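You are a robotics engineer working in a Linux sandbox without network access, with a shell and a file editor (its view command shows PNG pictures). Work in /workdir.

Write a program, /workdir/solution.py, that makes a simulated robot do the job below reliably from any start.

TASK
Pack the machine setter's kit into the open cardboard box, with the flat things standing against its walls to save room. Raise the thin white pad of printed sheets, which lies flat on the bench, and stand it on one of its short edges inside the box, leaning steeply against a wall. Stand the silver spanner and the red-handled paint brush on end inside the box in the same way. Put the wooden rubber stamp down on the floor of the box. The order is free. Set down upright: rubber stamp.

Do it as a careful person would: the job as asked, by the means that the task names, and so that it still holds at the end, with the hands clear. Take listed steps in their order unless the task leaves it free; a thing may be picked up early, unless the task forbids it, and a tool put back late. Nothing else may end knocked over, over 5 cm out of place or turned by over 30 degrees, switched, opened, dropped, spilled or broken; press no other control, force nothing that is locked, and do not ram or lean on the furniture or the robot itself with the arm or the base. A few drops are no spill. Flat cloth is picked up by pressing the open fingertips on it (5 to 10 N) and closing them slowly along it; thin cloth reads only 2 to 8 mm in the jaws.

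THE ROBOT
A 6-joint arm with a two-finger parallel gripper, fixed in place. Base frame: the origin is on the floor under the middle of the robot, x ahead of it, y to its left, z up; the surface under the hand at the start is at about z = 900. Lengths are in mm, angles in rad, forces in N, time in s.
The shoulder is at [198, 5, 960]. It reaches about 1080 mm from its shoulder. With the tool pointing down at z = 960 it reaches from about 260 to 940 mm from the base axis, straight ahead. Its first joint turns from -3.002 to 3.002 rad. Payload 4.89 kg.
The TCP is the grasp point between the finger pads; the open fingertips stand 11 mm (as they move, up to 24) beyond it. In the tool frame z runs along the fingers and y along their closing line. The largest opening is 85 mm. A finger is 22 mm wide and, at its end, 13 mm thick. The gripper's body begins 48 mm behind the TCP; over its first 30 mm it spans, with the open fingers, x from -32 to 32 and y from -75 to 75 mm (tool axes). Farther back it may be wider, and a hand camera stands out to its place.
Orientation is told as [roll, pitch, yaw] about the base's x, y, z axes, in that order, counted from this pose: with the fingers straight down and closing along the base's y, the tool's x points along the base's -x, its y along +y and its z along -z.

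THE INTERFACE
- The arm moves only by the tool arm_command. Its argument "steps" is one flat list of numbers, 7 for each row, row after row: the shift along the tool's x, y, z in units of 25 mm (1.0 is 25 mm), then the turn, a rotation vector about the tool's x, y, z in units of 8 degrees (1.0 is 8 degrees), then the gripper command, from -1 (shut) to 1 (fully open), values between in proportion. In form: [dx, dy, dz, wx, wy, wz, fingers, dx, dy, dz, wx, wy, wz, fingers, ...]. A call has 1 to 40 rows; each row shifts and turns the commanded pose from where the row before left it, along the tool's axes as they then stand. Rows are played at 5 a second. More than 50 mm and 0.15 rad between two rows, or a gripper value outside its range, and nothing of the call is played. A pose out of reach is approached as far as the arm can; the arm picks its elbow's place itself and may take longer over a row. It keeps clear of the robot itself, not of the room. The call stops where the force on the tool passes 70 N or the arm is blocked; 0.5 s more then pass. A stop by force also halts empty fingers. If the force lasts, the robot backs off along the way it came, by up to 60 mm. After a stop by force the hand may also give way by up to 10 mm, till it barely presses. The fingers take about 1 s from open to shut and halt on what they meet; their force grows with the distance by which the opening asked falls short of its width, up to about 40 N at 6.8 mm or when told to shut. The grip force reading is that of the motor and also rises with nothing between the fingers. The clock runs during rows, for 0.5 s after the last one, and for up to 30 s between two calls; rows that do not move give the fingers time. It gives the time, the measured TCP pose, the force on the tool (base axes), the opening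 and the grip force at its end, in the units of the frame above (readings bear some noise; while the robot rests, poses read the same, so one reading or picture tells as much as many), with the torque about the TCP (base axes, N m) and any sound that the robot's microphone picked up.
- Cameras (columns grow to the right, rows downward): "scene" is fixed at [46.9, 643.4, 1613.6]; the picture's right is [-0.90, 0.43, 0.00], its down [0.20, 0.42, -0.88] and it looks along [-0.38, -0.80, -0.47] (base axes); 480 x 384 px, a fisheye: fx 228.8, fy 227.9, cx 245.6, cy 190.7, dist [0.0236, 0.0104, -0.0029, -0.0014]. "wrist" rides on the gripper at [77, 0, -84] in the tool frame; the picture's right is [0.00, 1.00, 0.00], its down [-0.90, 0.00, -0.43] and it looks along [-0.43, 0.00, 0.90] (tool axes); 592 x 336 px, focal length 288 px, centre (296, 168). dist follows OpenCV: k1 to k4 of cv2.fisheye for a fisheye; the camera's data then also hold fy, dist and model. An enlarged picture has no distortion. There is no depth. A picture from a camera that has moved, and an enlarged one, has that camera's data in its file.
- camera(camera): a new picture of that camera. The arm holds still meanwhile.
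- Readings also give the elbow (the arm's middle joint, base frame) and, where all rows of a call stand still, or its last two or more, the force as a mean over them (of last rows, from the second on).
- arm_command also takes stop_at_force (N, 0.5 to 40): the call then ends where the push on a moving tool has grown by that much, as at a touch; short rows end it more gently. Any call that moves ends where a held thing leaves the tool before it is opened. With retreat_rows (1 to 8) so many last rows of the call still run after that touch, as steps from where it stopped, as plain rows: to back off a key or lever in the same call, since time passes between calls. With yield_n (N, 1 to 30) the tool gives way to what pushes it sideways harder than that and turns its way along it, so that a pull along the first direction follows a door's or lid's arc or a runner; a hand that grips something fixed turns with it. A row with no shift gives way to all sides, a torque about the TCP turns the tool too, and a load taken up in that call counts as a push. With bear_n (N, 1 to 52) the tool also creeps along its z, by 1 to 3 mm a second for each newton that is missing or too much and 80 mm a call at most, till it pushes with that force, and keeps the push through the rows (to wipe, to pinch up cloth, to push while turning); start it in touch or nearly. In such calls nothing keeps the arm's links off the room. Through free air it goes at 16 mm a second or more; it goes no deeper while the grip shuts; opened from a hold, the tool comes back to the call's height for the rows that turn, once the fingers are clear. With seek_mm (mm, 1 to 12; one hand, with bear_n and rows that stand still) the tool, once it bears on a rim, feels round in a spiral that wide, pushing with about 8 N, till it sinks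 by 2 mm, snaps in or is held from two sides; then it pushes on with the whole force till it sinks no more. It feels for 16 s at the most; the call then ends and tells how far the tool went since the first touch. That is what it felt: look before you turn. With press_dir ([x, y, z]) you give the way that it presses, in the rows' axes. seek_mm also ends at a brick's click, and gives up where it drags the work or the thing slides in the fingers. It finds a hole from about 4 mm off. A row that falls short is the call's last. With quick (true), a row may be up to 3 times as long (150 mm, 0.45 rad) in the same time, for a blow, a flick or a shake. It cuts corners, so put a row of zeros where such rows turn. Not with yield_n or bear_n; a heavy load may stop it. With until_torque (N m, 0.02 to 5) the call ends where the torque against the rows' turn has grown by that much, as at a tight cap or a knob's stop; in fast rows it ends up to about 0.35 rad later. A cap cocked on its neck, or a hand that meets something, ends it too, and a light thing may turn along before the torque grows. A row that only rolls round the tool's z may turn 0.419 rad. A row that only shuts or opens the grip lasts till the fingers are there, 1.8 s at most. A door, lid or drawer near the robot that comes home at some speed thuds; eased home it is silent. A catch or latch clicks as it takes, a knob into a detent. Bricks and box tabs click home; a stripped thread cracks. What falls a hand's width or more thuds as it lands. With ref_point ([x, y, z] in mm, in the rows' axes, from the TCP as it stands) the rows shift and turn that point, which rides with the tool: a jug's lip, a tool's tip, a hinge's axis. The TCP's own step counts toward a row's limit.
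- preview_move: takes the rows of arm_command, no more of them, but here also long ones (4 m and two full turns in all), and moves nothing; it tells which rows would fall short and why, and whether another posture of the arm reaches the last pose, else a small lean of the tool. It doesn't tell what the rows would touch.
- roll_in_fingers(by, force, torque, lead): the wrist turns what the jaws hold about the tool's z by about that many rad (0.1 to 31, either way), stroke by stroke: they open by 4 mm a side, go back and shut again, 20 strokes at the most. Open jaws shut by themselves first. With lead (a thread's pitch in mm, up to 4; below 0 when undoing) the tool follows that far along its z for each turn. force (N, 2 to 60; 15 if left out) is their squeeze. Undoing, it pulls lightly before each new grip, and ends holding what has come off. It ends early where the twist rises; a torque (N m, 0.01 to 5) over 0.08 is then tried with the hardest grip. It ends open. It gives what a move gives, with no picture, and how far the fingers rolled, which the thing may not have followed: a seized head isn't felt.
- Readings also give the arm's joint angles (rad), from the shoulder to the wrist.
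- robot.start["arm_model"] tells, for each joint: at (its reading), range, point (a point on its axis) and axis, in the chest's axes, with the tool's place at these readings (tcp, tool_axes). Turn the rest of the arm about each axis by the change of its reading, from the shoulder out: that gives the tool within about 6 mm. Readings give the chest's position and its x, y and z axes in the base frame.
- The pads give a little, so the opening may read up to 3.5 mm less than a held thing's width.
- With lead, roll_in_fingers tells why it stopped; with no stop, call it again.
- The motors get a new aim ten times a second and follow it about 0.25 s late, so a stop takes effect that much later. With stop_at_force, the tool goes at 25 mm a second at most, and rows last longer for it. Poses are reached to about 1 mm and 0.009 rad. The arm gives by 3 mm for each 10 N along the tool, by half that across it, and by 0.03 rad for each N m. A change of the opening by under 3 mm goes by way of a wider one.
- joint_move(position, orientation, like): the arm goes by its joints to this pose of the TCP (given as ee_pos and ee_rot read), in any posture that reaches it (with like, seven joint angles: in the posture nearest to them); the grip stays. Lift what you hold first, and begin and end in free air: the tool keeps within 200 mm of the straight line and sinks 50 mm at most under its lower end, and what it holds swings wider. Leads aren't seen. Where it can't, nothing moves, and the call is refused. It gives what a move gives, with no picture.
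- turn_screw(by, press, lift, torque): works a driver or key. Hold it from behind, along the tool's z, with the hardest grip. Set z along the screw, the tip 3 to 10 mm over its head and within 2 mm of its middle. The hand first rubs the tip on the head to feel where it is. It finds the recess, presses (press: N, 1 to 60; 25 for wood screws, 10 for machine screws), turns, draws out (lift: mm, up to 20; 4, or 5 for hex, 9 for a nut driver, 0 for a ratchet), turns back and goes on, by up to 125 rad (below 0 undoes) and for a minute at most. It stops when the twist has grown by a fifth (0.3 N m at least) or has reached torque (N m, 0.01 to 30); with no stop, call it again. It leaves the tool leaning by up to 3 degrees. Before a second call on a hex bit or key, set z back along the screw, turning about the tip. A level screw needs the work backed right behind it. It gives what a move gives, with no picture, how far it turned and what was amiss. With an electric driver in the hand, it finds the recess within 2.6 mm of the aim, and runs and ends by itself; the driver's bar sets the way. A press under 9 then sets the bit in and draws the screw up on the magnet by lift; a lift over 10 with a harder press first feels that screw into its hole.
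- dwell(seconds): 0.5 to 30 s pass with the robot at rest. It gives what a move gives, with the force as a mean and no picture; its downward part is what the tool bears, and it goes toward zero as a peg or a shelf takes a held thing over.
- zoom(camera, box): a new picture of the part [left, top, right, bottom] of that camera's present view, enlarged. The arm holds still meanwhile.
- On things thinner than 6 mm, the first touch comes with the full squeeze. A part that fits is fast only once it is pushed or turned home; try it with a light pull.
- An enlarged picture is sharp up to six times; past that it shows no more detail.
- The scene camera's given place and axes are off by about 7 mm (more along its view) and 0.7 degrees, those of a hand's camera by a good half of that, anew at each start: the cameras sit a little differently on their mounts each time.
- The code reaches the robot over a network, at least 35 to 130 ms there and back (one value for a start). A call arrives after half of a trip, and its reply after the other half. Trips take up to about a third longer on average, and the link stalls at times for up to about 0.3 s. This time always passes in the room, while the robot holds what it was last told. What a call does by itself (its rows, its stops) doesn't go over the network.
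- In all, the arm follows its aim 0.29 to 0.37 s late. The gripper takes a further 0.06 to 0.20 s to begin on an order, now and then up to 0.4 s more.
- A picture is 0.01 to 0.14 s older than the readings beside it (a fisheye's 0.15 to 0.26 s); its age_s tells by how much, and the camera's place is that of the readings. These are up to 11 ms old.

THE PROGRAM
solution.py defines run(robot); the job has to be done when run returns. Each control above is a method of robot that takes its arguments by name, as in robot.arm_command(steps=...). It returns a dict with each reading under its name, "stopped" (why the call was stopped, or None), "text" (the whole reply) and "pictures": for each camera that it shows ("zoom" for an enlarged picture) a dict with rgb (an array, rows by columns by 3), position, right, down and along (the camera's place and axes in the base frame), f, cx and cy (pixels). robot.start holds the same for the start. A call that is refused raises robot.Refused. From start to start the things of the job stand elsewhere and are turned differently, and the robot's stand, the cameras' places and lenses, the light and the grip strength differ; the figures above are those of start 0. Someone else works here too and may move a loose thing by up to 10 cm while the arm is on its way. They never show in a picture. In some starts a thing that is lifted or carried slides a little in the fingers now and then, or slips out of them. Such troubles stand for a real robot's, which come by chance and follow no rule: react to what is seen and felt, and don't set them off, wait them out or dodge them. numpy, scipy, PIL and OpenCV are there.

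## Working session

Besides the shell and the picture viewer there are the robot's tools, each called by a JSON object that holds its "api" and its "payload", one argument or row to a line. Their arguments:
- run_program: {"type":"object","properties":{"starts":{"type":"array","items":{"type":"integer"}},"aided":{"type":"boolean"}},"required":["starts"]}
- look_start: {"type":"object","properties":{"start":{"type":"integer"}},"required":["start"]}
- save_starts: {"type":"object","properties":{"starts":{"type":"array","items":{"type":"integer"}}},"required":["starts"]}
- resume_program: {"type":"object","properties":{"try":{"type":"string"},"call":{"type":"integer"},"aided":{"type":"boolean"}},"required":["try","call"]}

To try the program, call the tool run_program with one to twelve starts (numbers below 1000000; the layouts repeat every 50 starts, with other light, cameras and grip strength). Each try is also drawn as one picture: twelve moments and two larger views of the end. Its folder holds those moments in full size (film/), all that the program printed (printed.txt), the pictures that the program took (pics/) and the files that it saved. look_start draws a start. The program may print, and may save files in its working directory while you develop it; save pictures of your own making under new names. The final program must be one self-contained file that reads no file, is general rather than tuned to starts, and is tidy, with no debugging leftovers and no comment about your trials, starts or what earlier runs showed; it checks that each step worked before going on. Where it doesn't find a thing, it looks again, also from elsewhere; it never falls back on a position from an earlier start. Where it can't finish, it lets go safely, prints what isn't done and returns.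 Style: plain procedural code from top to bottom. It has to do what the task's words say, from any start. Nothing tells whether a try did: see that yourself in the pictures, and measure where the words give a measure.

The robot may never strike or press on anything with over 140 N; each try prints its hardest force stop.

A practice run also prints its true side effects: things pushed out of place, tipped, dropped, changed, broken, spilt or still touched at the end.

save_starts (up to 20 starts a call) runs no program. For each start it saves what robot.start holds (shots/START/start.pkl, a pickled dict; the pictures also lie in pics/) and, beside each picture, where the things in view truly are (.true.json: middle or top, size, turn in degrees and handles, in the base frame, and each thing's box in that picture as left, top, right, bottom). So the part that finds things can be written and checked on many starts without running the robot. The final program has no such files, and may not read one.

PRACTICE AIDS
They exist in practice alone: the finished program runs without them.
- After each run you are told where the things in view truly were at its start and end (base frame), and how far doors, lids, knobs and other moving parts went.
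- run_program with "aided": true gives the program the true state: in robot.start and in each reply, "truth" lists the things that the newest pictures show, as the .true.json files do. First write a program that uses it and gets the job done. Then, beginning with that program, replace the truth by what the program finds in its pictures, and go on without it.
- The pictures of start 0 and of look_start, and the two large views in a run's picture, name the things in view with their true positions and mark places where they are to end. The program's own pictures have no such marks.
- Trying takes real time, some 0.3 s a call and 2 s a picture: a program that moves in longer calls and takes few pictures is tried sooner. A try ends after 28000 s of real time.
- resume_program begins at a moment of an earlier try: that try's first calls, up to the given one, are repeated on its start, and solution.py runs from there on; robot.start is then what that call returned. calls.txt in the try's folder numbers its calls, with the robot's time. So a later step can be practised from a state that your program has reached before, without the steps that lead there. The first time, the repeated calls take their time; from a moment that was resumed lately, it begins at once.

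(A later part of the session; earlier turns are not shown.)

```bash
cd /workdir; cat > dev/base.py <<'E'
import numpy as np, cv2, pickle, json
from scipy.spatial.transform import Rotation

DOWN = np.diag([-1.0, 1.0, -1.0])
EX, EY, EZ = np.eye(3)
BASE = np.array([60.0, 0.0, 960.0])
UPPER, FORE, SIDE, WRIST, HAND = 425.0, 392.0, 134.0, 100.0, 242.0
LOW = np.array([-2.967, -1.658, 0.035, -1.152, -2.967, -3.054])
HIGH = np.array([2.967, 1.955, 2.862, 4.765, 2.967, 3.054])
def rot(axis, a): return Rotation.from_rotvec(np.asarray(axis, float) * a).as_matrix()
def wrap(a): return (a + np.pi) % (2 * np.pi) - np.pi
def fk(q):
    A = rot(EZ, q[0])
    elbow = BASE + A @ [UPPER*np.sin(q[1]), 7, UPPER*np.cos(q[1])]
    w1 = elbow + A @ [FORE*np.sin(q[1]+q[2]), 0, FORE*np.cos(q[1]+q[2])]
    F = A @ rot(EY, q[1]+q[2]-q[3])
    W = w1 + F @ [WRIST, SIDE-7, 0]
    R = F @ rot(EX, np.pi/2-q[4]) @ DOWN @ rot(EZ, q[5])
    return W + HAND*R[:,2], R
def ik(p, R):
    z = R[:,2]; W = p - HAND*z - BASE
    rho = np.hypot(W[0], W[1])
    if rho < SIDE+1: return None
    q1 = np.arctan2(W[1], W[0]) - np.arcsin(SIDE/rho)
    A = rot(EZ, q1); zl = A.T @ z; Wl = A.T @ W
    q5 = np.arccos(np.clip(zl[1], -1, 1))
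    phi = np.arctan2(-zl[0], -zl[2])
    r, h = Wl[0]-WRIST*np.cos(phi), Wl[2]+WRIST*np.sin(phi)
    c = (r*r+h*h-UPPER**2-FORE**2)/(2*UPPER*FORE)
    if abs(c) > 1: return None
    q3 = np.arccos(c)
    q2 = np.arctan2(r, h) - np.arctan2(FORE*np.sin(q3), UPPER+FORE*c)
    M = (A @ rot(EY, phi) @ rot(EX, np.pi/2-q5) @ DOWN).T @ R
    return np.array([q1, q2, q3, q2+q3-phi, q5, np.arctan2(M[1,0], M[0,0])])
S = {}
def take(r):
    S['r'] = r
    S['p'] = np.array(r['ee_pos'], float)
    S['R'] = Rotation.from_euler('xyz', r['ee_rot']).as_matrix() @ DOWN
    S['q'] = np.delete(np.array(r['joint angles'], float), 2)
    return r
def rows_through(poses, grip, step=45.0, turn=0.13):
    p, R = S['p'], S['R']; rows = []
    for p1, R1 in poses:
        w = Rotation.from_matrix(R.T @ R1).as_rotvec()
        n = int(max(1, np.ceil(np.linalg.norm(p1-p)/step), np.ceil(np.linalg.norm(w)/turn)))
        d = (p1-p)/n
        for i in range(n):
            rows.append([*(R.T @ d/25), *(w/n/np.radians(8)), grip])
            R = R @ rot(w, 1/n)
        p, R = p1, R1
    return rows
def play(rows, **kw):
    for i in range(0, len(rows), 40):
        r = take(S['robot'].arm_command(steps=[float(v) for row in rows[i:i+40] for v in row], **kw))
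        if r['stopped']: break
    return r
def move(p, R, grip=1.0, step=45.0, turn=0.13, **kw):
    return play(rows_through([(np.array(p,float), R)], grip, step, turn), **kw)
def jmove(p, R, grip=1.0):
    q1 = ik(np.array(p,float), R); q0 = S['q']
    n = int(np.ceil(np.abs(q1-q0).max()/0.05))+1
    poses = [fk(q0+(q1-q0)*t) for t in np.linspace(0,1,n+1)[1:]]
    play(rows_through(poses, grip))
    return move(p, R, grip)
def tool(yaw, pitch=0.0):
    return rot(EZ, yaw) @ rot(EY, pitch) @ DOWN
def show(tag=''):
    r=S['r']; print(tag, 't', r['t'], 'p', r['ee_pos'], 'rot', r['ee_rot'], 'F', r['ft_force'], 'M', r['moment'], 'w', r['grip_width'], r['gripper_force'], 'q', r['joint angles'], r['stopped'])
E
cat > dev/t1.py <<'E'
from base import *
np.set_printoptions(precision=3, suppress=True, linewidth=200)
for s in range(0,50,6):
    d=pickle.load(open(f'../shots/{s}/start.pkl','rb')); take(d)
    p,R=fk(S['q']); print(s, p-S['p'], Rotation.from_matrix(R.T@S['R']).as_rotvec(), ik(S['p'],S['R'])-S['q'])
    c=d['pictures']['wrist']; print('   cam', S['R'].T@(c['position']-S['p']), S['R'].T@c['along'], S['R'].T@c['right'], c['f'], c['cx'], c['cy'])
E
cd dev; python3 t1.py
cat > x1.py <<'E'
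def run(robot):
    S['robot']=robot; take(robot.start); show('start')
    for y in (600,200,-200,-600):
        r=jmove([450,y,1400], tool(0,np.radians(15))); show('view')
        if y==600: print(r['text']); print(list(r.keys()), list(r.get('pictures',{}).keys()))
        c=robot.camera(camera='wrist')
        if y==600: print(c['text']); print(list(c.keys()))
        z=robot.zoom(camera='wrist', box=[148,0,444,168])
        if y==600: print(z['text']); print({k:(v if k!='rgb' else v.shape) for k,v in z['pictures']['zoom'].items()})
    z=robot.zoom(camera='wrist', box=[148,0,316,168]); print({k:(v if k!='rgb' else v.shape) for k,v in z['pictures']['zoom'].items()})
    z=robot.zoom(camera='wrist', box=[0,0,592,336]); print({k:(v if k!='rgb' else v.shape) for k,v in z['pictures']['zoom'].items()})
    jmove([480,420,1150], tool(np.radians(0),0)); show()
    for g in (1,0,-0.6,-1):
        play([[0,0,0,0,0,0,g]]*6); show(f'grip {g}')
        robot.camera(camera='wrist')
    c=robot.camera(camera='scene')
    print(robot.preview_move(steps=[0,0,-40,0,0,0,1])['text'])
E
cat base.py x1.py > ../solution.py
```

```text
0 [-0.205 -0.099 -0.33 ] [ 0.001 -0.     0.   ] [ 0. -0. -0.  0. -0.  0.]
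   cam [ 77.2  -1.1 -85.5] [-0.431  0.     0.902] [0.002 1.    0.   ] 288.2 296.0 168.0
6 [-0.129  0.113 -0.05 ] [-0.  0.  0.] [-0.  0. -0. -0. -0. -0.]
   cam [ 77.9  -0.6 -85.3] [-0.431 -0.001  0.902] [0.    1.    0.001] 288.2 296.0 168.0
12 [ 0.345  0.113 -0.196] [-0. -0. -0.] [-0.001 -0.001 -0.    -0.001 -0.    -0.001]
   cam [ 75.8  -0.8 -85.1] [-0.43   0.001  0.903] [-0.001  1.    -0.001] 288.2 296.0 168.0
18 [-0.145  0.213  0.008] [-0. -0. -0.] [-0.001  0.    -0.     0.    -0.    -0.001]
   cam [ 75.7  -0.8 -85.4] [-0.43   0.     0.903] [-0.     1.    -0.001] 288.2 296.0 168.0
24 [-0.116 -0.353  0.762] [-0.002  0.001 -0.   ] [ 0.001  0.     0.001 -0.    -0.     0.001]
   cam [ 75.3   0.6 -85.7] [-0.43   0.001  0.903] [-0.001  1.    -0.001] 288.2 296.0 168.0
30 [-0.55  -0.099  0.275] [-0.  0.  0.] [-0.001  0.     0.001  0.001 -0.    -0.001]
   cam [ 77.7   0.4 -85.2] [-0.431  0.     0.902] [ 0.001  1.    -0.   ] 288.2 296.0 168.0
36 [ 0.11  -0.062 -0.305] [ 0.    -0.001  0.   ] [-0. -0. -0.  0. -0. -0.]
   cam [ 75.9   0.9 -85.1] [-0.429 -0.001  0.903] [-0.001  1.     0.   ] 288.2 296.0 168.0
42 [0.21  0.722 0.553] [-0.002  0.    -0.   ] [-0.001  0.002  0.    -0.    -0.    -0.001]
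   cam [ 78.    0.5 -84.9] [-0.431  0.     0.902] [0.001 1.    0.   ] 288.2 296.0 168.0
48 [ 0.445 -0.582 -0.143] [ 0.    -0.001  0.   ] [ 0.001 -0.002  0.001  0.    -0.     0.001]
   cam [ 76.5  -1.4 -85.7] [-0.43   0.001  0.903] [ 0.001  1.    -0.   ] 288.2 296.0 168.0
```

{"api": "run_program", "payload": {
  "starts": [1],
  "aided": true
}}

```text
start 1: the program crashed; ended at 0 s after 0 calls; force stops 0; side effects: none; picture: runs/005_start1/film.png
truly, at the start (base frame, mm): pad of moulding recipe sheets middle [509.0, 265.0, 903.0], turned -11.0 degrees; open cardboard box middle [617.0, -19.0, 1000.0], turned 160.0 degrees; spanner middle [449.0, 602.0, 904.0], turned -45.0 degrees; paint brush middle [593.0, 541.0, 908.0], turned -104.0 degrees; rubber stamp middle [543.0, -596.0, 939.0], turned -71.0 degrees
truly, at the end (base frame, mm): pad of moulding recipe sheets middle [509.0, 265.0, 903.0], turned -11.0 degrees; open cardboard box middle [617.0, -19.0, 1000.0], turned 160.0 degrees; spanner middle [449.0, 602.0, 904.0], turned -45.0 degrees; paint brush middle [593.0, 541.0, 908.0], turned -104.0 degrees; rubber stamp middle [543.0, -596.0, 939.0], turned -71.0 degrees
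start t 0.0 p [289.3, 258.6, 1347.4] rot [0.0, 0.0, 0.0] F [0.1, -1.3, 0.5] M [0.01, -0.03, 0.03] w 85.5 0.1 q [0.447, -0.255, 0.0, 1.236, 0.981, 1.571, 0.447] None
Traceback (most recent call last):
  File "solution.py", line 73, in run
    r=jmove([450,y,1400], tool(0,np.radians(15))); show('view')
  File "solution.py", line 62, in jmove
    n = int(np.ceil(np.abs(q1-q0).max()/0.05))+1
                           ~~^~~
TypeError: unsupported operand type(s) for -: 'NoneType' and 'float'
```

```bash
cd /workdir/dev; sed -i 's/for y in (600,200,-200,-600)/for y in (550,200,-200,-550)/; s/\[450,y,1400\]/[450,y,1230 if abs(y)>400 else 1330]/; s/y==600/y==550/g; s/np.radians(15)/np.radians(10)/' x1.py; python3 -c "
from base import *
for y,z in ((550,1230),(200,1330),(-200,1330),(-550,1230)): print(ik(np.array([450,y,z]),tool(0,np.radians(10))))
"; cat base.py x1.py > ../solution.py
```

```text
[0.71217394 0.57720889 0.5579828  1.0025064  1.45707561 0.7046102 ]
[0.14823506 0.05132223 0.98089577 0.85956112 1.54514693 0.14601515]
[-0.71888756  0.0440755   1.00049779  0.91265107  1.68540269 -0.71130875]
[-1.09775007  0.56569791  0.59152126  1.07705673  1.72599757 -1.09151357]
```

{"api": "run_program", "payload": {
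  "starts": [1],
  "aided": true
}}

```text
start 1: the program ran to its end; ended at 39 s after 30 calls; force stops 0; side effects: none; picture: runs/006_start1/film.png
truly, at the start (base frame, mm): pad of moulding recipe sheets middle [509.0, 265.0, 903.0], turned -11.0 degrees; open cardboard box middle [617.0, -19.0, 1000.0], turned 160.0 degrees; spanner middle [449.0, 602.0, 904.0], turned -45.0 degrees; paint brush middle [593.0, 541.0, 908.0], turned -104.0 degrees; rubber stamp middle [543.0, -596.0, 939.0], turned -71.0 degrees
truly, at the end (base frame, mm): pad of moulding recipe sheets middle [509.0, 265.0, 903.0], turned -11.0 degrees; open cardboard box middle [617.0, -19.0, 1000.0], turned 160.0 degrees; spanner middle [449.0, 602.0, 904.0], turned -45.0 degrees; paint brush middle [593.0, 541.0, 908.0], turned -104.0 degrees; rubber stamp middle [543.0, -596.0, 939.0], turned -71.0 degrees; plastic cup middle [692.0, 220.0, 953.0], turned -105.0 degrees; cracked cup middle [777.0, 300.0, 953.0], turned -85.0 degrees; tester ram middle [880.0, 460.0, 1164.0], slid to 0.0 (shut 0.0, open 58.0); kitchen scale tare button middle [694.0, 725.0, 919.0], slid to -0.0 (shut 0.0, open 2.0)
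truly, parts that move: kitchen scale tare button slides from 0 (shut) to 2 (open) mm: -0 at the start, -0 to -0 on the way, -0 at the end; tester ram slides from 0 (shut) to 58 (open) mm: 0 at the start, 0 to 0 on the way, 0 at the end; green test key slides from 0 (shut) to 3 (open) mm: -0 at the start, -0 to -0 on the way, -0 at the end
w a turn about the tool's z of", 'chest position', 'chest axes', 'truth', 'pictures'] []
taken
['stopped', 'text', 'taken', 'truth', 'pictures']
2.00 times; it has an f, cx and cy of its own
{'position': array([ 390.9,  549.1, 1327.8]), 'right': array([5.e-04, 1.e+00, 4.e-04]), 'down': array([ 9.639e-01, -5.000e-04,  2.660e-01]), 'along': array([ 2.660e-01,  3.000e-04, -9.639e-01]), 'f': 576.4, 'cx': 296.0, 'cy': 336.0, 'age_s': 0.02, 'rgb': (336, 592, 3)}
view t 9.7 p [449.3, 199.9, 1330.4] rot [-0.007, 0.178, -0.002] F [0.2, 0.1, 0.0] M [-0.02, -0.02, 0.02] w 85.5 0.0 q [0.152, 0.054, 0.0, 0.976, 0.853, 1.552, 0.152] None
view t 15.4 p [450.6, -200.2, 1330.2] rot [0.002, 0.178, -0.002] F [-0.1, -0.5, 0.9] M [-0.03, 0.0, -0.02] w 85.5 0.1 q [-0.719, 0.049, 0.0, 0.995, 0.908, 1.686, -0.709] None
view t 19.7 p [449.9, -549.7, 1230.1] rot [-0.007, 0.178, 0.003] F [-0.7, -0.6, 0.0] M [0.0, -0.01, -0.03] w 85.5 0.0 q [-1.096, 0.56, 0.0, 0.602, 1.087, 1.733, -1.094] None
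{'position': array([ 390.1, -550.2, 1327.8]), 'right': array([-0.0062,  1.    , -0.0083]), 'down': array([0.9645, 0.0081, 0.2637]), 'along': array([ 0.2638, -0.0064, -0.9645]), 'f': 576.4, 'cx': 424.0, 'cy': 336.0, 'age_s': 0.046, 'rgb': (336, 592, 3)}
{'position': array([ 390.1, -550.2, 1327.8]), 'right': array([-0.0061,  1.    , -0.0083]), 'down': array([0.9645, 0.0081, 0.2638]), 'along': array([ 0.2638, -0.0064, -0.9645]), 'f': 288.2, 'cx': 296.0, 'cy': 168.0, 'age_s': 0.037, 'rgb': (336, 592, 3)}
 t 28.8 p [481.0, 419.8, 1150.2] rot [0.003, 0.001, 0.004] F [-0.1, 0.3, 0.3] M [-0.02, -0.01, -0.02] w 85.5 0.1 q [0.555, 0.208, 0.0, 1.321, 1.529, 1.567, 0.552] None
grip 1 t 30.7 p [480.9, 419.8, 1150.1] rot [0.002, 0.001, 0.004] F [-0.4, -0.1, 0.0] M [-0.01, -0.01, 0.0] w 85.5 0.0 q [0.555, 0.208, 0.0, 1.321, 1.529, 1.567, 0.552] None
grip 0 t 33.4 p [480.6, 419.7, 1150.2] rot [0.0, -0.004, 0.004] F [-0.7, -1.0, 1.0] M [0.0, 0.02, -0.01] w 42.6 0.1 q [0.557, 0.204, 0.0, 1.326, 1.534, 1.573, 0.555] None
grip -0.6 t 36.0 p [480.6, 419.7, 1150.2] rot [0.0, -0.004, 0.004] F [0.6, -0.1, -0.5] M [-0.05, 0.0, 0.0] w 16.8 0.1 q [0.557, 0.204, 0.0, 1.326, 1.534, 1.573, 0.555] None
grip -1 t 38.2 p [480.6, 419.7, 1150.2] rot [0.0, -0.004, 0.004] F [0.2, 0.0, 0.1] M [-0.02, 0.01, -0.01] w 0.0 30.6 q [0.557, 0.204, 0.0, 1.326, 1.534, 1.573, 0.555] None
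would fall short: row 1 (row 1: joint 3 at its end (1 is at the shoulder); short by 767.0 mm and 0.0 rad; no clear posture reaches the last pose from here)
```

```bash
cd /workdir/runs/006_start1; ls . pics film; cat printed.txt | head -40 | cut -c1-400; cat calls.txt | cut -c1-150; cd pics; python3 -c "
import cv2,glob,numpy as np
f=sorted(glob.glob('*_wrist.png')); print(f)
im=[cv2.imread(x) for x in f]
im=im[1:9]
cv2.imwrite('/workdir/dev/v.png', np.vstack([np.hstack(im[i:i+2]) for i in range(0,8,2)]))"
```

```text
.:
calls.txt
film
film.png
pics
printed.txt
solution.py

film:
00_0s.png
01_5s.png
02_5s.png
03_14s.png
04_20s.png
05_20s.png
06_28s.png
07_28s.png
08_33s.png
09_38s.png
10_38s.png
11_39s.png

pics:
000_scene.json
000_scene.png
000_wrist.json
000_wrist.png
004_wrist.json
004_wrist.png
005_zoom.json
005_zoom.png
008_wrist.json
008_wrist.png
009_zoom.json
009_zoom.png
013_wrist.json
013_wrist.png
014_zoom.json
014_zoom.png
018_wrist.json
018_wrist.png
019_zoom.json
019_zoom.png
020_zoom.json
020_zoom.png
021_zoom.json
021_zoom.png
026_wrist.json
026_wrist.png
029_wrist.json
029_wrist.png
031_wrist.json
031_wrist.png
033_wrist.json
033_wrist.png
034_scene.json
034_scene.png
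start t 0.0 p [289.3, 258.6, 1347.4] rot [0.0, 0.0, 0.0] F [0.1, -1.3, 0.5] M [0.01, -0.03, 0.03] w 85.5 0.1 q [0.447, -0.255, 0.0, 1.236, 0.981, 1.571, 0.447] None
view t 5.3 p [450.8, 549.8, 1230.2] rot [0.002, 0.176, -0.002] F [-0.6, 0.3, -0.5] M [0.0, -0.01, 0.03] w 85.5 0.1 q [0.71, 0.579, 0.0, 0.553, 1.0, 1.456, 0.703] None
t: 5.3
ee_pos: [450.8, 549.8, 1230.2]
ee_rot: [0.002, 0.176, -0.002]
ft_force: [-0.6, 0.3, -0.5]
moment: [0.0, -0.01, 0.03]
grip_width: 85.5
gripper_force: 0.1
joint angles: [0.71, 0.579, 0.0, 0.553, 1.0, 1.456, 0.703]
elbow: [231.9, 155.4, 1316.4]
joints allow a turn about the tool's z of: [2.269, -3.665]
chest position: [0.1, -0.2, 959.8]
chest axes: [[1.0, 0.0, 0.0], [0.0, 1.0, 0.0], [0.0, 0.0, 1.0]]
['stopped', 'text', 't', 'ee_pos', 'ee_rot', 'ft_force', 'moment', 'grip_width', 'gripper_force', 'joint angles', 'elbow', "joints allow a turn about the tool's z of", 'chest position', 'chest axes', 'truth', 'pictures'] []
taken
['stopped', 'text', 'taken', 'truth', 'pictures']
2.00 times; it has an f, cx and cy of its own
{'position': array([ 390.9,  549.1, 1327.8]), 'right': array([5.e-04, 1.e+00, 4.e-04]), 'down': array([ 9.639e-01, -5.000e-04,  2.660e-01]), 'along': array([ 2.660e-01,  3.000e-04, -9.639e-01]), 'f': 576.4, 'cx': 296.0, 'cy': 336.0, 'age_s': 0.02, 'rgb': (336, 592, 3)}
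view t 9.7 p [449.3, 199.9, 1330.4] rot [-0.007, 0.178, -0.002] F [0.2, 0.1, 0.0] M [-0.02, -0.02, 0.02] w 85.5 0.0 q [0.152, 0.054, 0.0, 0.976, 0.853, 1.552, 0.152] None
view t 15.4 p [450.6, -200.2, 1330.2] rot [0.002, 0.178, -0.002] F [-0.1, -0.5, 0.9] M [-0.03, 0.0, -0.02] w 85.5 0.1 q [-0.719, 0.049, 0.0, 0.995, 0.908, 1.686, -0.709] None
view t 19.7 p [449.9, -549.7, 1230.1] rot [-0.007, 0.178, 0.003] F [-0.7, -0.6, 0.0] M [0.0, -0.01, -0.03] w 85.5 0.0 q [-1.096, 0.56, 0.0, 0.602, 1.087, 1.733, -1.094] None
{'position': array([ 390.1, -550.2, 1327.8]), 'right': array([-0.0062,  1.    , -0.0083]), 'down': array([0.9645, 0.0081, 0.2637]), 'along': array([ 0.2638, -0.0064, -0.9645]), 'f': 576.4, 'cx': 424.0, 'cy': 336.0, 'age_s': 0.046, 'rgb': (336, 592, 3)}
{'position': array([ 390.1, -550.2, 1327.8]), 'right': array([-0.0061,  1.    , -0.0083]), 'down': array([0.9645, 0.0081, 0.2638]), 'along': array([ 0.2638, -0.0064, -0.9645]), 'f': 288.2, 'cx': 296.0, 'cy': 168.0, 'age_s': 0.037, 'rgb': (336, 592, 3)}
 t 28.8 p [481.0, 419.8, 1150.2] rot [0.003, 0.001, 0.004] F [-0.1, 0.3, 0.3] M [-0.02, -0.01, -0.02] w 85.5 0.1 q [0.555, 0.208, 0.0, 1.321, 1.529, 1.567, 0.552] None
grip 1 t 30.7 p [480.9, 419.8, 1150.1] rot [0.002, 0.001, 0.004] F [-0.4, -0.1, 0.0] M [-0.01, -0.01, 0.0] w 85.5 0.0 q [0.555, 0.208, 0.0, 1.321, 1.529, 1.567, 0.552] None
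grip 0 t 33.4 p [480.6, 419.7, 1150.2] rot [0.0, -0.004, 0.004] F [-0.7, -1.0, 1.0] M [0.0, 0.02, -0.01] w 42.6 0.1 q [0.557, 0.204, 0.0, 1.326, 1.534, 1.573, 0.555] None
grip -0.6 t 36.0 p [480.6, 419.7, 1150.2] rot [0.0, -0.004, 0.004] F [0.6, -0.1, -0.5] M [-0.05, 0.0, 0.0] w 16.8 0.1 q [0.557, 0.204, 0.0, 1.326, 1.534, 1.573, 0.555] None
grip -1 t 38.2 p [480.6, 419.7, 1150.2] rot [0.0, -0.004, 0.004] F [0.2, 0.0, 0.1] M [-0.02, 0.01, -0.01] w 0.0 30.6 q [0.557, 0.204, 0.0, 1.326, 1.534, 1.573, 0.555] None
would fall short: row 1 (row 1: joint 3 at its end (1 is at the shoulder); short by 767.0 mm and 0.0 rad; no clear posture reaches the last pose from here)
1 4.3 s arm_command
2 5.3 s arm_command
3 5.3 s camera
4 5.5 s zoom
5 8.8 s arm_command
6 9.7 s arm_command
7 9.8 s camera
8 9.9 s zoom
9 14.5 s arm_command
10 15.4 s arm_command
11 15.5 s camera
12 15.6 s zoom
13 18.7 s arm_command
14 19.7 s arm_command
15 19.8 s camera
16 19.9 s zoom
17 20.0 s zoom
18 20.1 s zoom
19 27.8 s arm_command
20 28.8 s arm_command
21 30.7 s arm_command
22 30.8 s camera
23 33.4 s arm_command
24 33.4 s camera
25 36.0 s arm_command
26 36.1 s camera
27 38.2 s arm_command
28 38.3 s camera
29 38.4 s camera
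30 38.5 s preview_move
['000_wrist.png', '004_wrist.png', '008_wrist.png', '013_wrist.png', '018_wrist.png', '026_wrist.png', '029_wrist.png', '031_wrist.png', '033_wrist.png']
```

View /workdir/runs/006_start1/film.png

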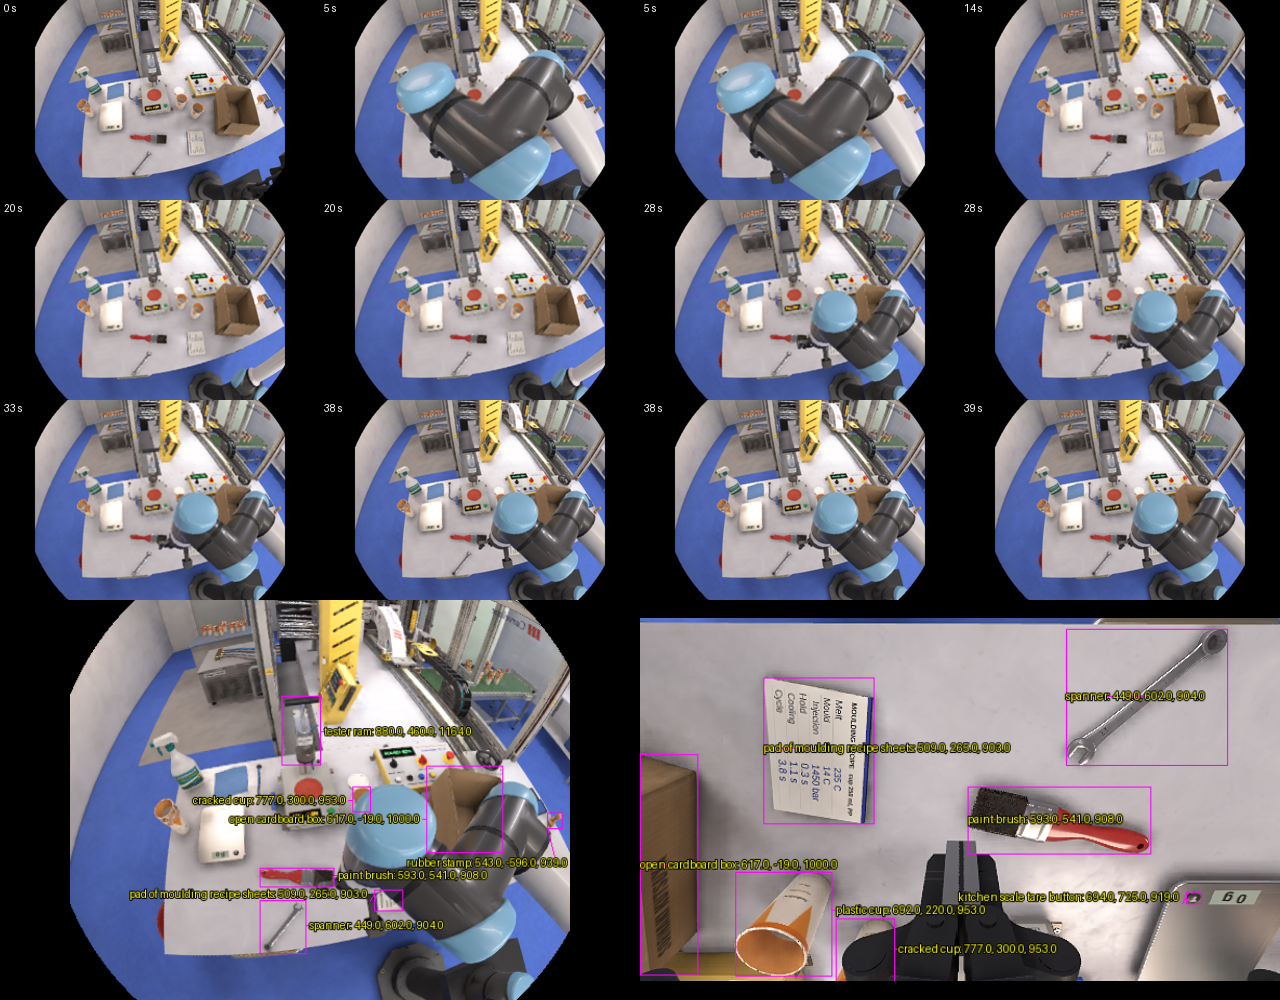

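View /workdir/dev/v.png

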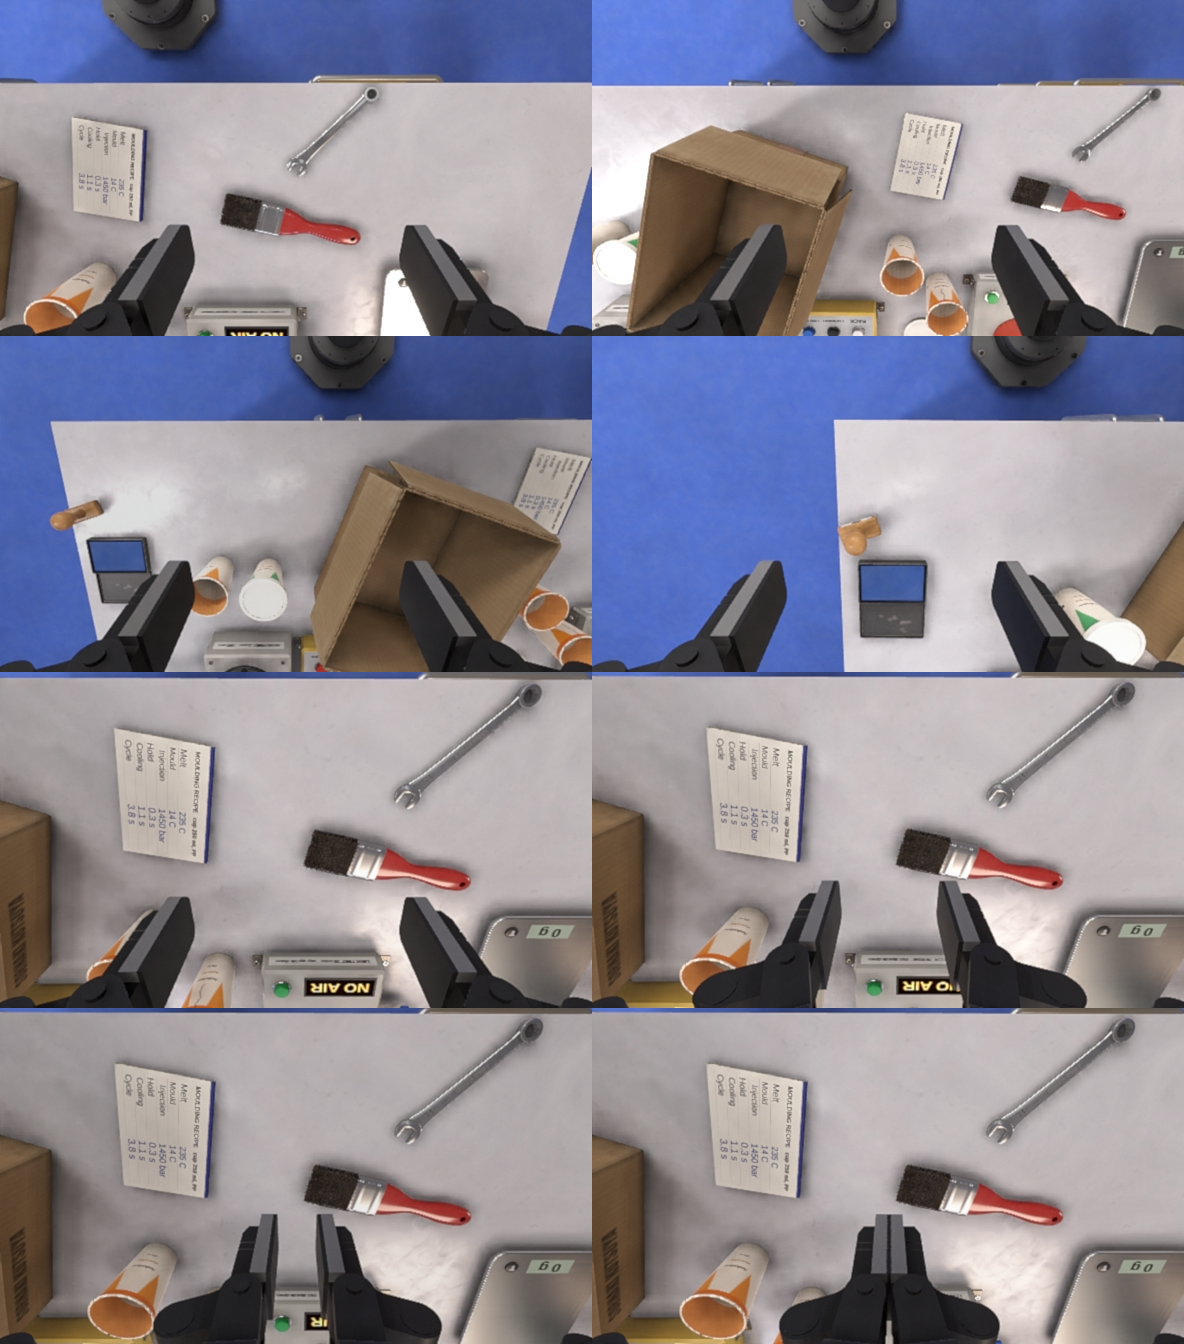

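```bash
cd /workdir/dev; cat >> base.py <<'E'
def project(c, P):
    d = np.asarray(P, float) - c['position']
    x, y, z = d @ np.asarray(c['right']), d @ np.asarray(c['down']), d @ np.asarray(c['along'])
    if c.get('model') == 'fisheye':
        r = np.hypot(x, y); th = np.arctan2(r, z); k = c['dist']
        td = th*(1+k[0]*th**2+k[1]*th**4+k[2]*th**6+k[3]*th**8)
        return np.stack([c['cx']+c['f']*td*x/r, c['cy']+c['fy']*td*y/r], -1)
    return np.stack([c['cx']+c['f']*x/z, c['cy']+c['f']*y/z], -1)
def zoom_at(cam, P, w):
    c = S['robot'].camera(camera=cam)['pictures'][cam]
    H, W = c['rgb'].shape[:2]; h = w*H/W
    u, v = project(c, P); u = np.clip(u, w/2, W-w/2); v = np.clip(v, h/2, H-h/2)
    return S['robot'].zoom(camera=cam, box=[float(u-w/2), float(v-h/2), float(u+w/2), float(v+h/2)])['pictures']['zoom']
def fingers(g, n=6): return play([[0,0,0,0,0,0,g]]*n)
def load(path):
    c = {k:(np.array(v) if isinstance(v,list) else v) for k,v in json.load(open(path+'.json')).items()}
    c['rgb'] = cv2.imread(path+'.png')[...,::-1].copy(); return c
def plane_view(c, o, a, b, w, h, mm=1.0):
    i, j = np.meshgrid(np.arange(int(w/mm))*mm, np.arange(int(h/mm))*mm)
    P = np.asarray(o,float) + i[...,None]*np.asarray(a,float) + j[...,None]*np.asarray(b,float)
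    uv = (project(c, P)-0.5).astype(np.float32)
    return cv2.remap(c['rgb'], uv[...,0], uv[...,1], cv2.INTER_CUBIC)
E
cat > x2.py <<'E'
def run(robot):
    S['robot']=robot; take(robot.start); out={}
    sc=robot.start['pictures']['scene']; print(sc['position'], sc['along'])
    P=np.array([520,350,1250.])
    d=P+[0,0,70]-sc['position']; yaw=np.arctan2(d[1],d[0]); pit=-np.arctan2(-d[2],np.hypot(d[0],d[1]))
    for nm,dy in (('x',0),('y',np.pi/2)):
        R=rot(EZ,yaw)@rot(EY,-pit)@DOWN@rot(EZ,dy)
        jmove(P,R)
        for g in ((1,-0.4,-0.86) if nm=='x' else (-0.86,)):
            fingers(g); out[f'g{nm}{g}']=(zoom_at('scene',S['p']-R[:,2]*70,150),S['p'],S['R'])
    for nm,P in (('sp',[468,648,904]),('br',[524,477,908]),('pad',[505,292,903])):
        P=np.array(P,float); R=tool(0,np.radians(15))
        C=P+[0,0,260]; jmove(C-R@[77,0,-84],R,-1); out[nm]=zoom_at('wrist',P,330)
    for nm,P,yaw in (('sp2',[468,648,904],59),('br2',[524,477,908],88)):
        P=np.array(P,float); R=tool(np.radians(yaw),np.radians(-52))
        C=P+rot(EZ,np.radians(yaw))@[-330,0,150]
        jmove(C-R@[77,0,-84]+[0,0,120],R,-1); move(C-R@[77,0,-84],R,-1); show(nm); out[nm]=zoom_at('wrist',P,220)
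        move(S['p']+[0,0,150],R,-1)
    out['edge']=zoom_at('scene',[370,500,870],200)
    jmove([450,250,1300],tool(0),-1)
    P=np.array([479,-523,939.]); R=tool(np.radians(-60),np.radians(-25))
    C=P+rot(EZ,np.radians(-60))@[-240,0,330]; jmove([450,-250,1300],tool(0),-1); jmove(C-R@[77,0,-84],R,-1); out['st']=zoom_at('wrist',P,130)
    pickle.dump(out,open('geo.pkl','wb'))
E
cat base.py x2.py > ../solution.py
```

```text
(no output)
```

{"api": "run_program", "payload": {
  "starts": [13],
  "aided": true
}}

```text
start 13: the program ran to its end; ended at 84 s after 51 calls; force stops 0; side effects: none; picture: runs/007_start13/film.png
truly, at the start (base frame, mm): pad of moulding recipe sheets middle [505.0, 292.0, 903.0], turned -41.0 degrees; open cardboard box middle [603.0, -16.0, 1000.0], turned -12.0 degrees; spanner middle [468.0, 648.0, 904.0], turned -31.0 degrees; paint brush middle [524.0, 477.0, 908.0], turned 178.0 degrees; rubber stamp middle [479.0, -523.0, 939.0], turned 55.0 degrees; carton top [602.0, -13.0, 906.0], turned -12.0 degrees
truly, at the end (base frame, mm): pad of moulding recipe sheets middle [505.0, 292.0, 903.0], turned -41.0 degrees; open cardboard box middle [603.0, -20.0, 1000.0], turned -11.0 degrees; spanner middle [468.0, 648.0, 904.0], turned -31.0 degrees; paint brush middle [524.0, 477.0, 908.0], turned 178.0 degrees; rubber stamp middle [479.0, -523.0, 939.0], turned 55.0 degrees; cup lid middle [710.0, -270.0, 1004.0], turned -85.0 degrees; plastic cup middle [705.0, -365.0, 953.0], turned -65.0 degrees; plastic cup middle [710.0, -270.0, 953.0], turned -85.0 degrees
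truly, parts that move: tester ram slides from 0 (shut) to 58 (open) mm: 0 at the start, 0 to 0 on the way, 0 at the end; green test key slides from 0 (shut) to 3 (open) mm: -0 at the start, -0 to -0 on the way, -0 at the end; kitchen scale tare button slides from 0 (shut) to 2 (open) mm: -0 at the start, -0 to -0 on the way, -0 at the end; top drawer slides from 0 (shut) to 360 (open) mm: 0 at the start, 0 to 0 on the way, 0 at the end
[  56.7  648.4 1453.2] [ 0.8194 -0.2001 -0.5372]
sp2 t 49.8 p [358.8, 461.8, 1064.6] rot [0.002, -0.913, 1.035] F [0.4, 0.6, 0.6] M [-0.01, 0.01, 0.01] w 0.1 25.9 q [0.592, -0.087, 0.0, 2.339, 3.114, 1.223, -0.283] None
br2 t 60.5 p [512.9, 260.4, 1066.4] rot [0.002, -0.907, 1.534] F [-0.1, 0.3, 0.9] M [-0.01, 0.02, -0.02] w 0.1 26.2 q [-0.145, -0.065, 0.0, 2.04, 1.833, 0.672, -1.751] None
```

```bash
cd /workdir/dev; cat > v2.py <<'E'
from base import *
o=pickle.load(open('../runs/007_start13/geo.pkl','rb'))
def grid(im,x0,y0,mm,step=20):
    im=np.ascontiguousarray(im); ov=im.copy()
    H,W=im.shape[:2]
    for x in range(int(np.ceil(x0/step))*step,int(x0+W*mm),step):
        u=int(round((x-x0)/mm)); cv2.line(ov,(u,0),(u,H),(0,255,0),1); cv2.putText(im,str(x),(u+1,10),0,0.33,(255,0,0),1)
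    for y in range(int(np.ceil(y0/step))*step,int(y0+H*mm),step):
        v=int(round((y-y0)/mm)); cv2.line(ov,(0,v),(W,v),(0,255,0),1); cv2.putText(im,str(y),(1,v-1),0,0.33,(255,0,0),1)
    return cv2.addWeighted(im,0.8,ov,0.2,0)
if __name__=='__main__':
  ims=[]
  for k in o:
    if k[0]=='g':
        c,p,R=o[k]; a=R[:,1] if k[1]=='x' else R[:,0]
        im=plane_view(c,p-a*(100 if k[1]=='x' else 70)-R[:,2]*190,a,R[:,2],200,240,0.5)
        im=(255*(im/255.)**0.55).astype(np.uint8)
        ims.append(grid(im,-100 if k[1]=='x' else -70,-190,0.5))
  cv2.imwrite('v.png',np.hstack(ims)[...,::-1])
  ims=[]
  for k,P,yaw,z in (('sp',[468,648],-31,905),('br',[524,477],178,910)):
    a=rot(EZ,np.radians(yaw))@EX; b=-np.cross(EZ,a)
    im=plane_view(o[k],np.r_[P,z]-a*125-b*40,a,b,250,80,0.3); ims.append(grid(im,-125,-40,0.3,10))
    c=o[k+'2']; im=plane_view(c,np.r_[P,940]-a*125,a,-EZ,250,60,0.3); ims.append(grid(im,-125,-40,0.3,10))
  A=np.vstack(ims); B=np.vstack([cv2.resize(o[k]['rgb'],(int(o[k]['rgb'].shape[1]*A.shape[0]/3/o[k]['rgb'].shape[0]),A.shape[0]//3))[:, :380] if k=='edge' else cv2.resize(o[k]['rgb'][:,90:502],(380,A.shape[0]//3)) for k in ('pad','st','edge')])
  cv2.imwrite('v2.png',np.hstack([A[:B.shape[0]],B])[...,::-1])
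E
python3 v2.py
```

```text
Traceback (most recent call last):
  File "/workdir/dev/v2.py", line 25, in <module>
    A=np.vstack(ims); B=np.vstack([cv2.resize(o[k]['rgb'],(int(o[k]['rgb'].shape[1]*A.shape[0]/3/o[k]['rgb'].shape[0]),A.shape[0]//3))[:, :380] if k=='edge' else cv2.resize(o[k]['rgb'][:,90:502],(380,A.shape[0]//3)) for k in ('pad','st','edge')])
                        ~~~~~~~~~^^^^^^^^^^^^^^^^^^^^^^^^^^^^^^^^^^^^^^^^^^^^^^^^^^^^^^^^^^^^^^^^^^^^^^^^^^^^^^^^^^^^^^^^^^^^^^^^^^^^^^^^^^^^^^^^^^^^^^^^^^^^^^^^^^^^^^^^^^^^^^^^^^^^^^^^^^^^^^^^^^^^^^^^^^^^^^^^^^^^^^^^^^^^^^^^^^^^^^^^^^^^^^^^^^^^^
ValueError: all the input array dimensions except for the concatenation axis must match exactly, but along dimension 1, the array at index 0 has size 380 and the array at index 2 has size 310
```

View /workdir/dev/v.png

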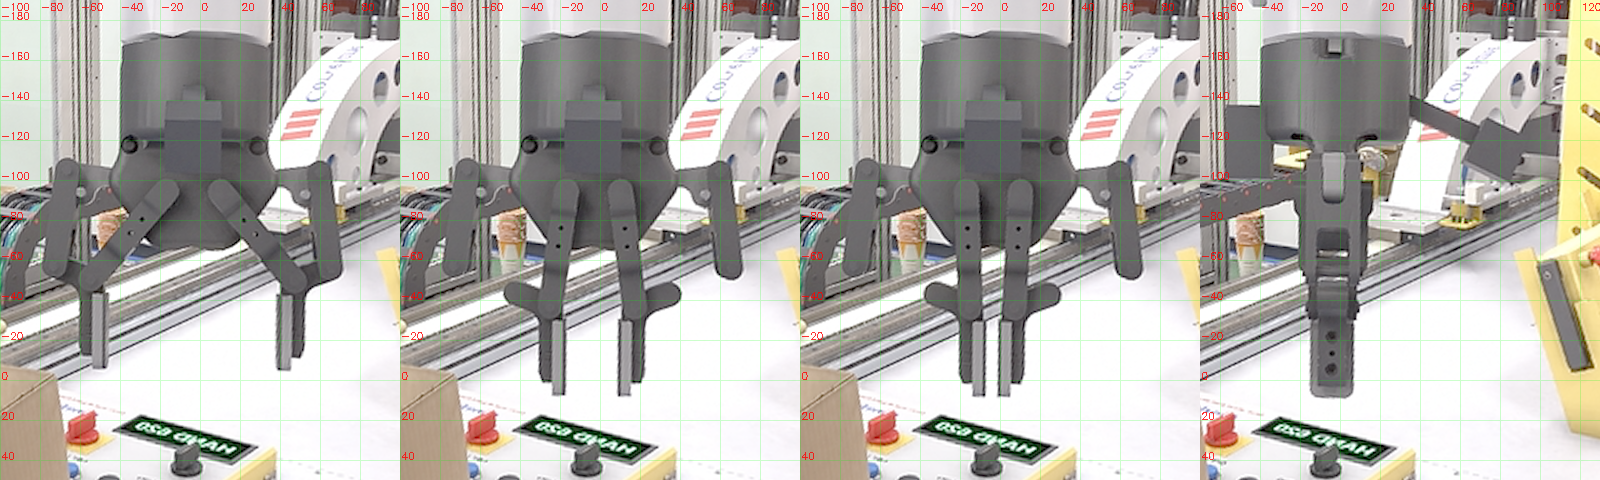

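View /workdir/dev/v2.png

```text
The path /workdir/dev/v2.png does not exist. Please provide a valid path.
```

```bash
cd /workdir/dev; python3 - <<'E'
s=open('v2.py').read()
i=s.index("  A=np.vstack(ims); B=")
s=s[:i]+"""  A=np.vstack(ims); h=A.shape[0]//3
  B=np.vstack([cv2.resize(o[k]['rgb'] if k=='edge' else o[k]['rgb'][:,86:506],(390,h)) for k in ('pad','st','edge')])
  cv2.imwrite('v2.png',np.hstack([A[:B.shape[0]],B])[...,::-1])
"""
open('v2.py','w').write(s)
E
python3 v2.py
```

```text
(no output)
```

View /workdir/dev/v2.png

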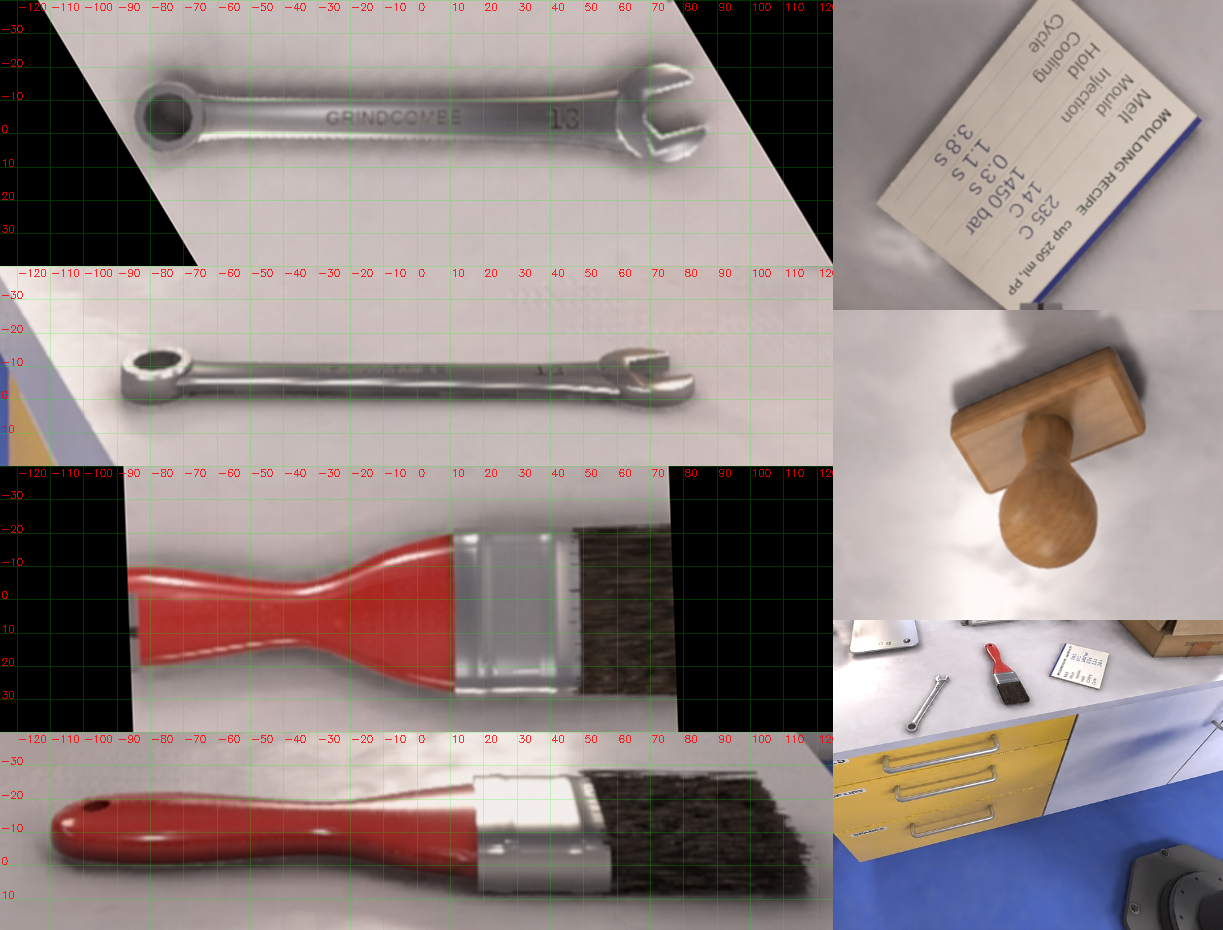

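```bash
cd /workdir/dev; cat > x3.py <<'E'
def rays(c, uv):
    uv=np.asarray(uv,float)
    return c['along']+((uv[...,0]-c['cx'])/c['f'])[...,None]*c['right']+((uv[...,1]-c['cy'])/c['f'])[...,None]*c['down']
def on_plane(c, uv, z):
    d=rays(c,uv); return c['position']+d*((z-c['position'][2])/d[...,2])[...,None]
def find_edge(c):
    im=cv2.GaussianBlur(c['rgb'].astype(np.float32),(0,0),1)
    blue=(im[...,2]-im[...,0])/(im[...,2]+im[...,0]+10)>0.22
    light=(im.min(2)>70)&~blue
    v,u=np.nonzero(blue[:-4]&~blue[1:-3]&light[4:])
    P=on_plane(c,np.c_[u+.5,v+1],900)[:,:2]
    best=(0,)
    for a in np.radians(np.arange(-70,70,0.5)):
        d=P@[np.cos(a),np.sin(a)]
        h,e=np.histogram(d,np.arange(150,700,2)); h=np.convolve(h,[1,1,1],'same')
        if h.max()>best[0]: best=(h.max(),a,e[h.argmax()]+1)
    return best
def run(robot):
    S['robot']=robot; take(robot.start); out=[]
    def snap(tag):
        r=robot.camera(camera='wrist'); c=r['pictures']['wrist']; c.update(p=S['p'],R=S['R'],tag=tag,truth=r.get('truth'),q=S['q']); out.append(c); return c
    c=robot.start['pictures']['wrist']; c.update(p=S['p'],R=S['R'],tag='start',truth=robot.start.get('truth')); out.append(c)
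    def view(C,yaw,tilt,tag):
        R=tool(yaw,np.radians(25.5-tilt)); C=np.array(C,float)
        while True:
            q=ik(C-R@[77,0,-85],R)
            if q is not None and q[2]>0.45: break
            C[2]-=10
        jmove(C-R@[77,0,-85],R,-1); return snap(tag)
    c=view([520,0,1400],0,0,'edge')
    n,a,d=find_edge(c); A=rot(EZ,a); print('edge',n,np.degrees(a),d)
    for u in (-470,-150,200,520):
        c=view(A@[d+110,u,1420],a,12,f'u{u}')
    view(A@[d+150,380,1380],a-np.pi/2,25,'t1')
    view(A@[d+150,-150,1380],a+np.pi/2,35,'t2')
    pickle.dump((a,d,out),open('sv.pkl','wb'))
E
cat base.py x3.py > ../solution.py
```

```text
(no output)
```

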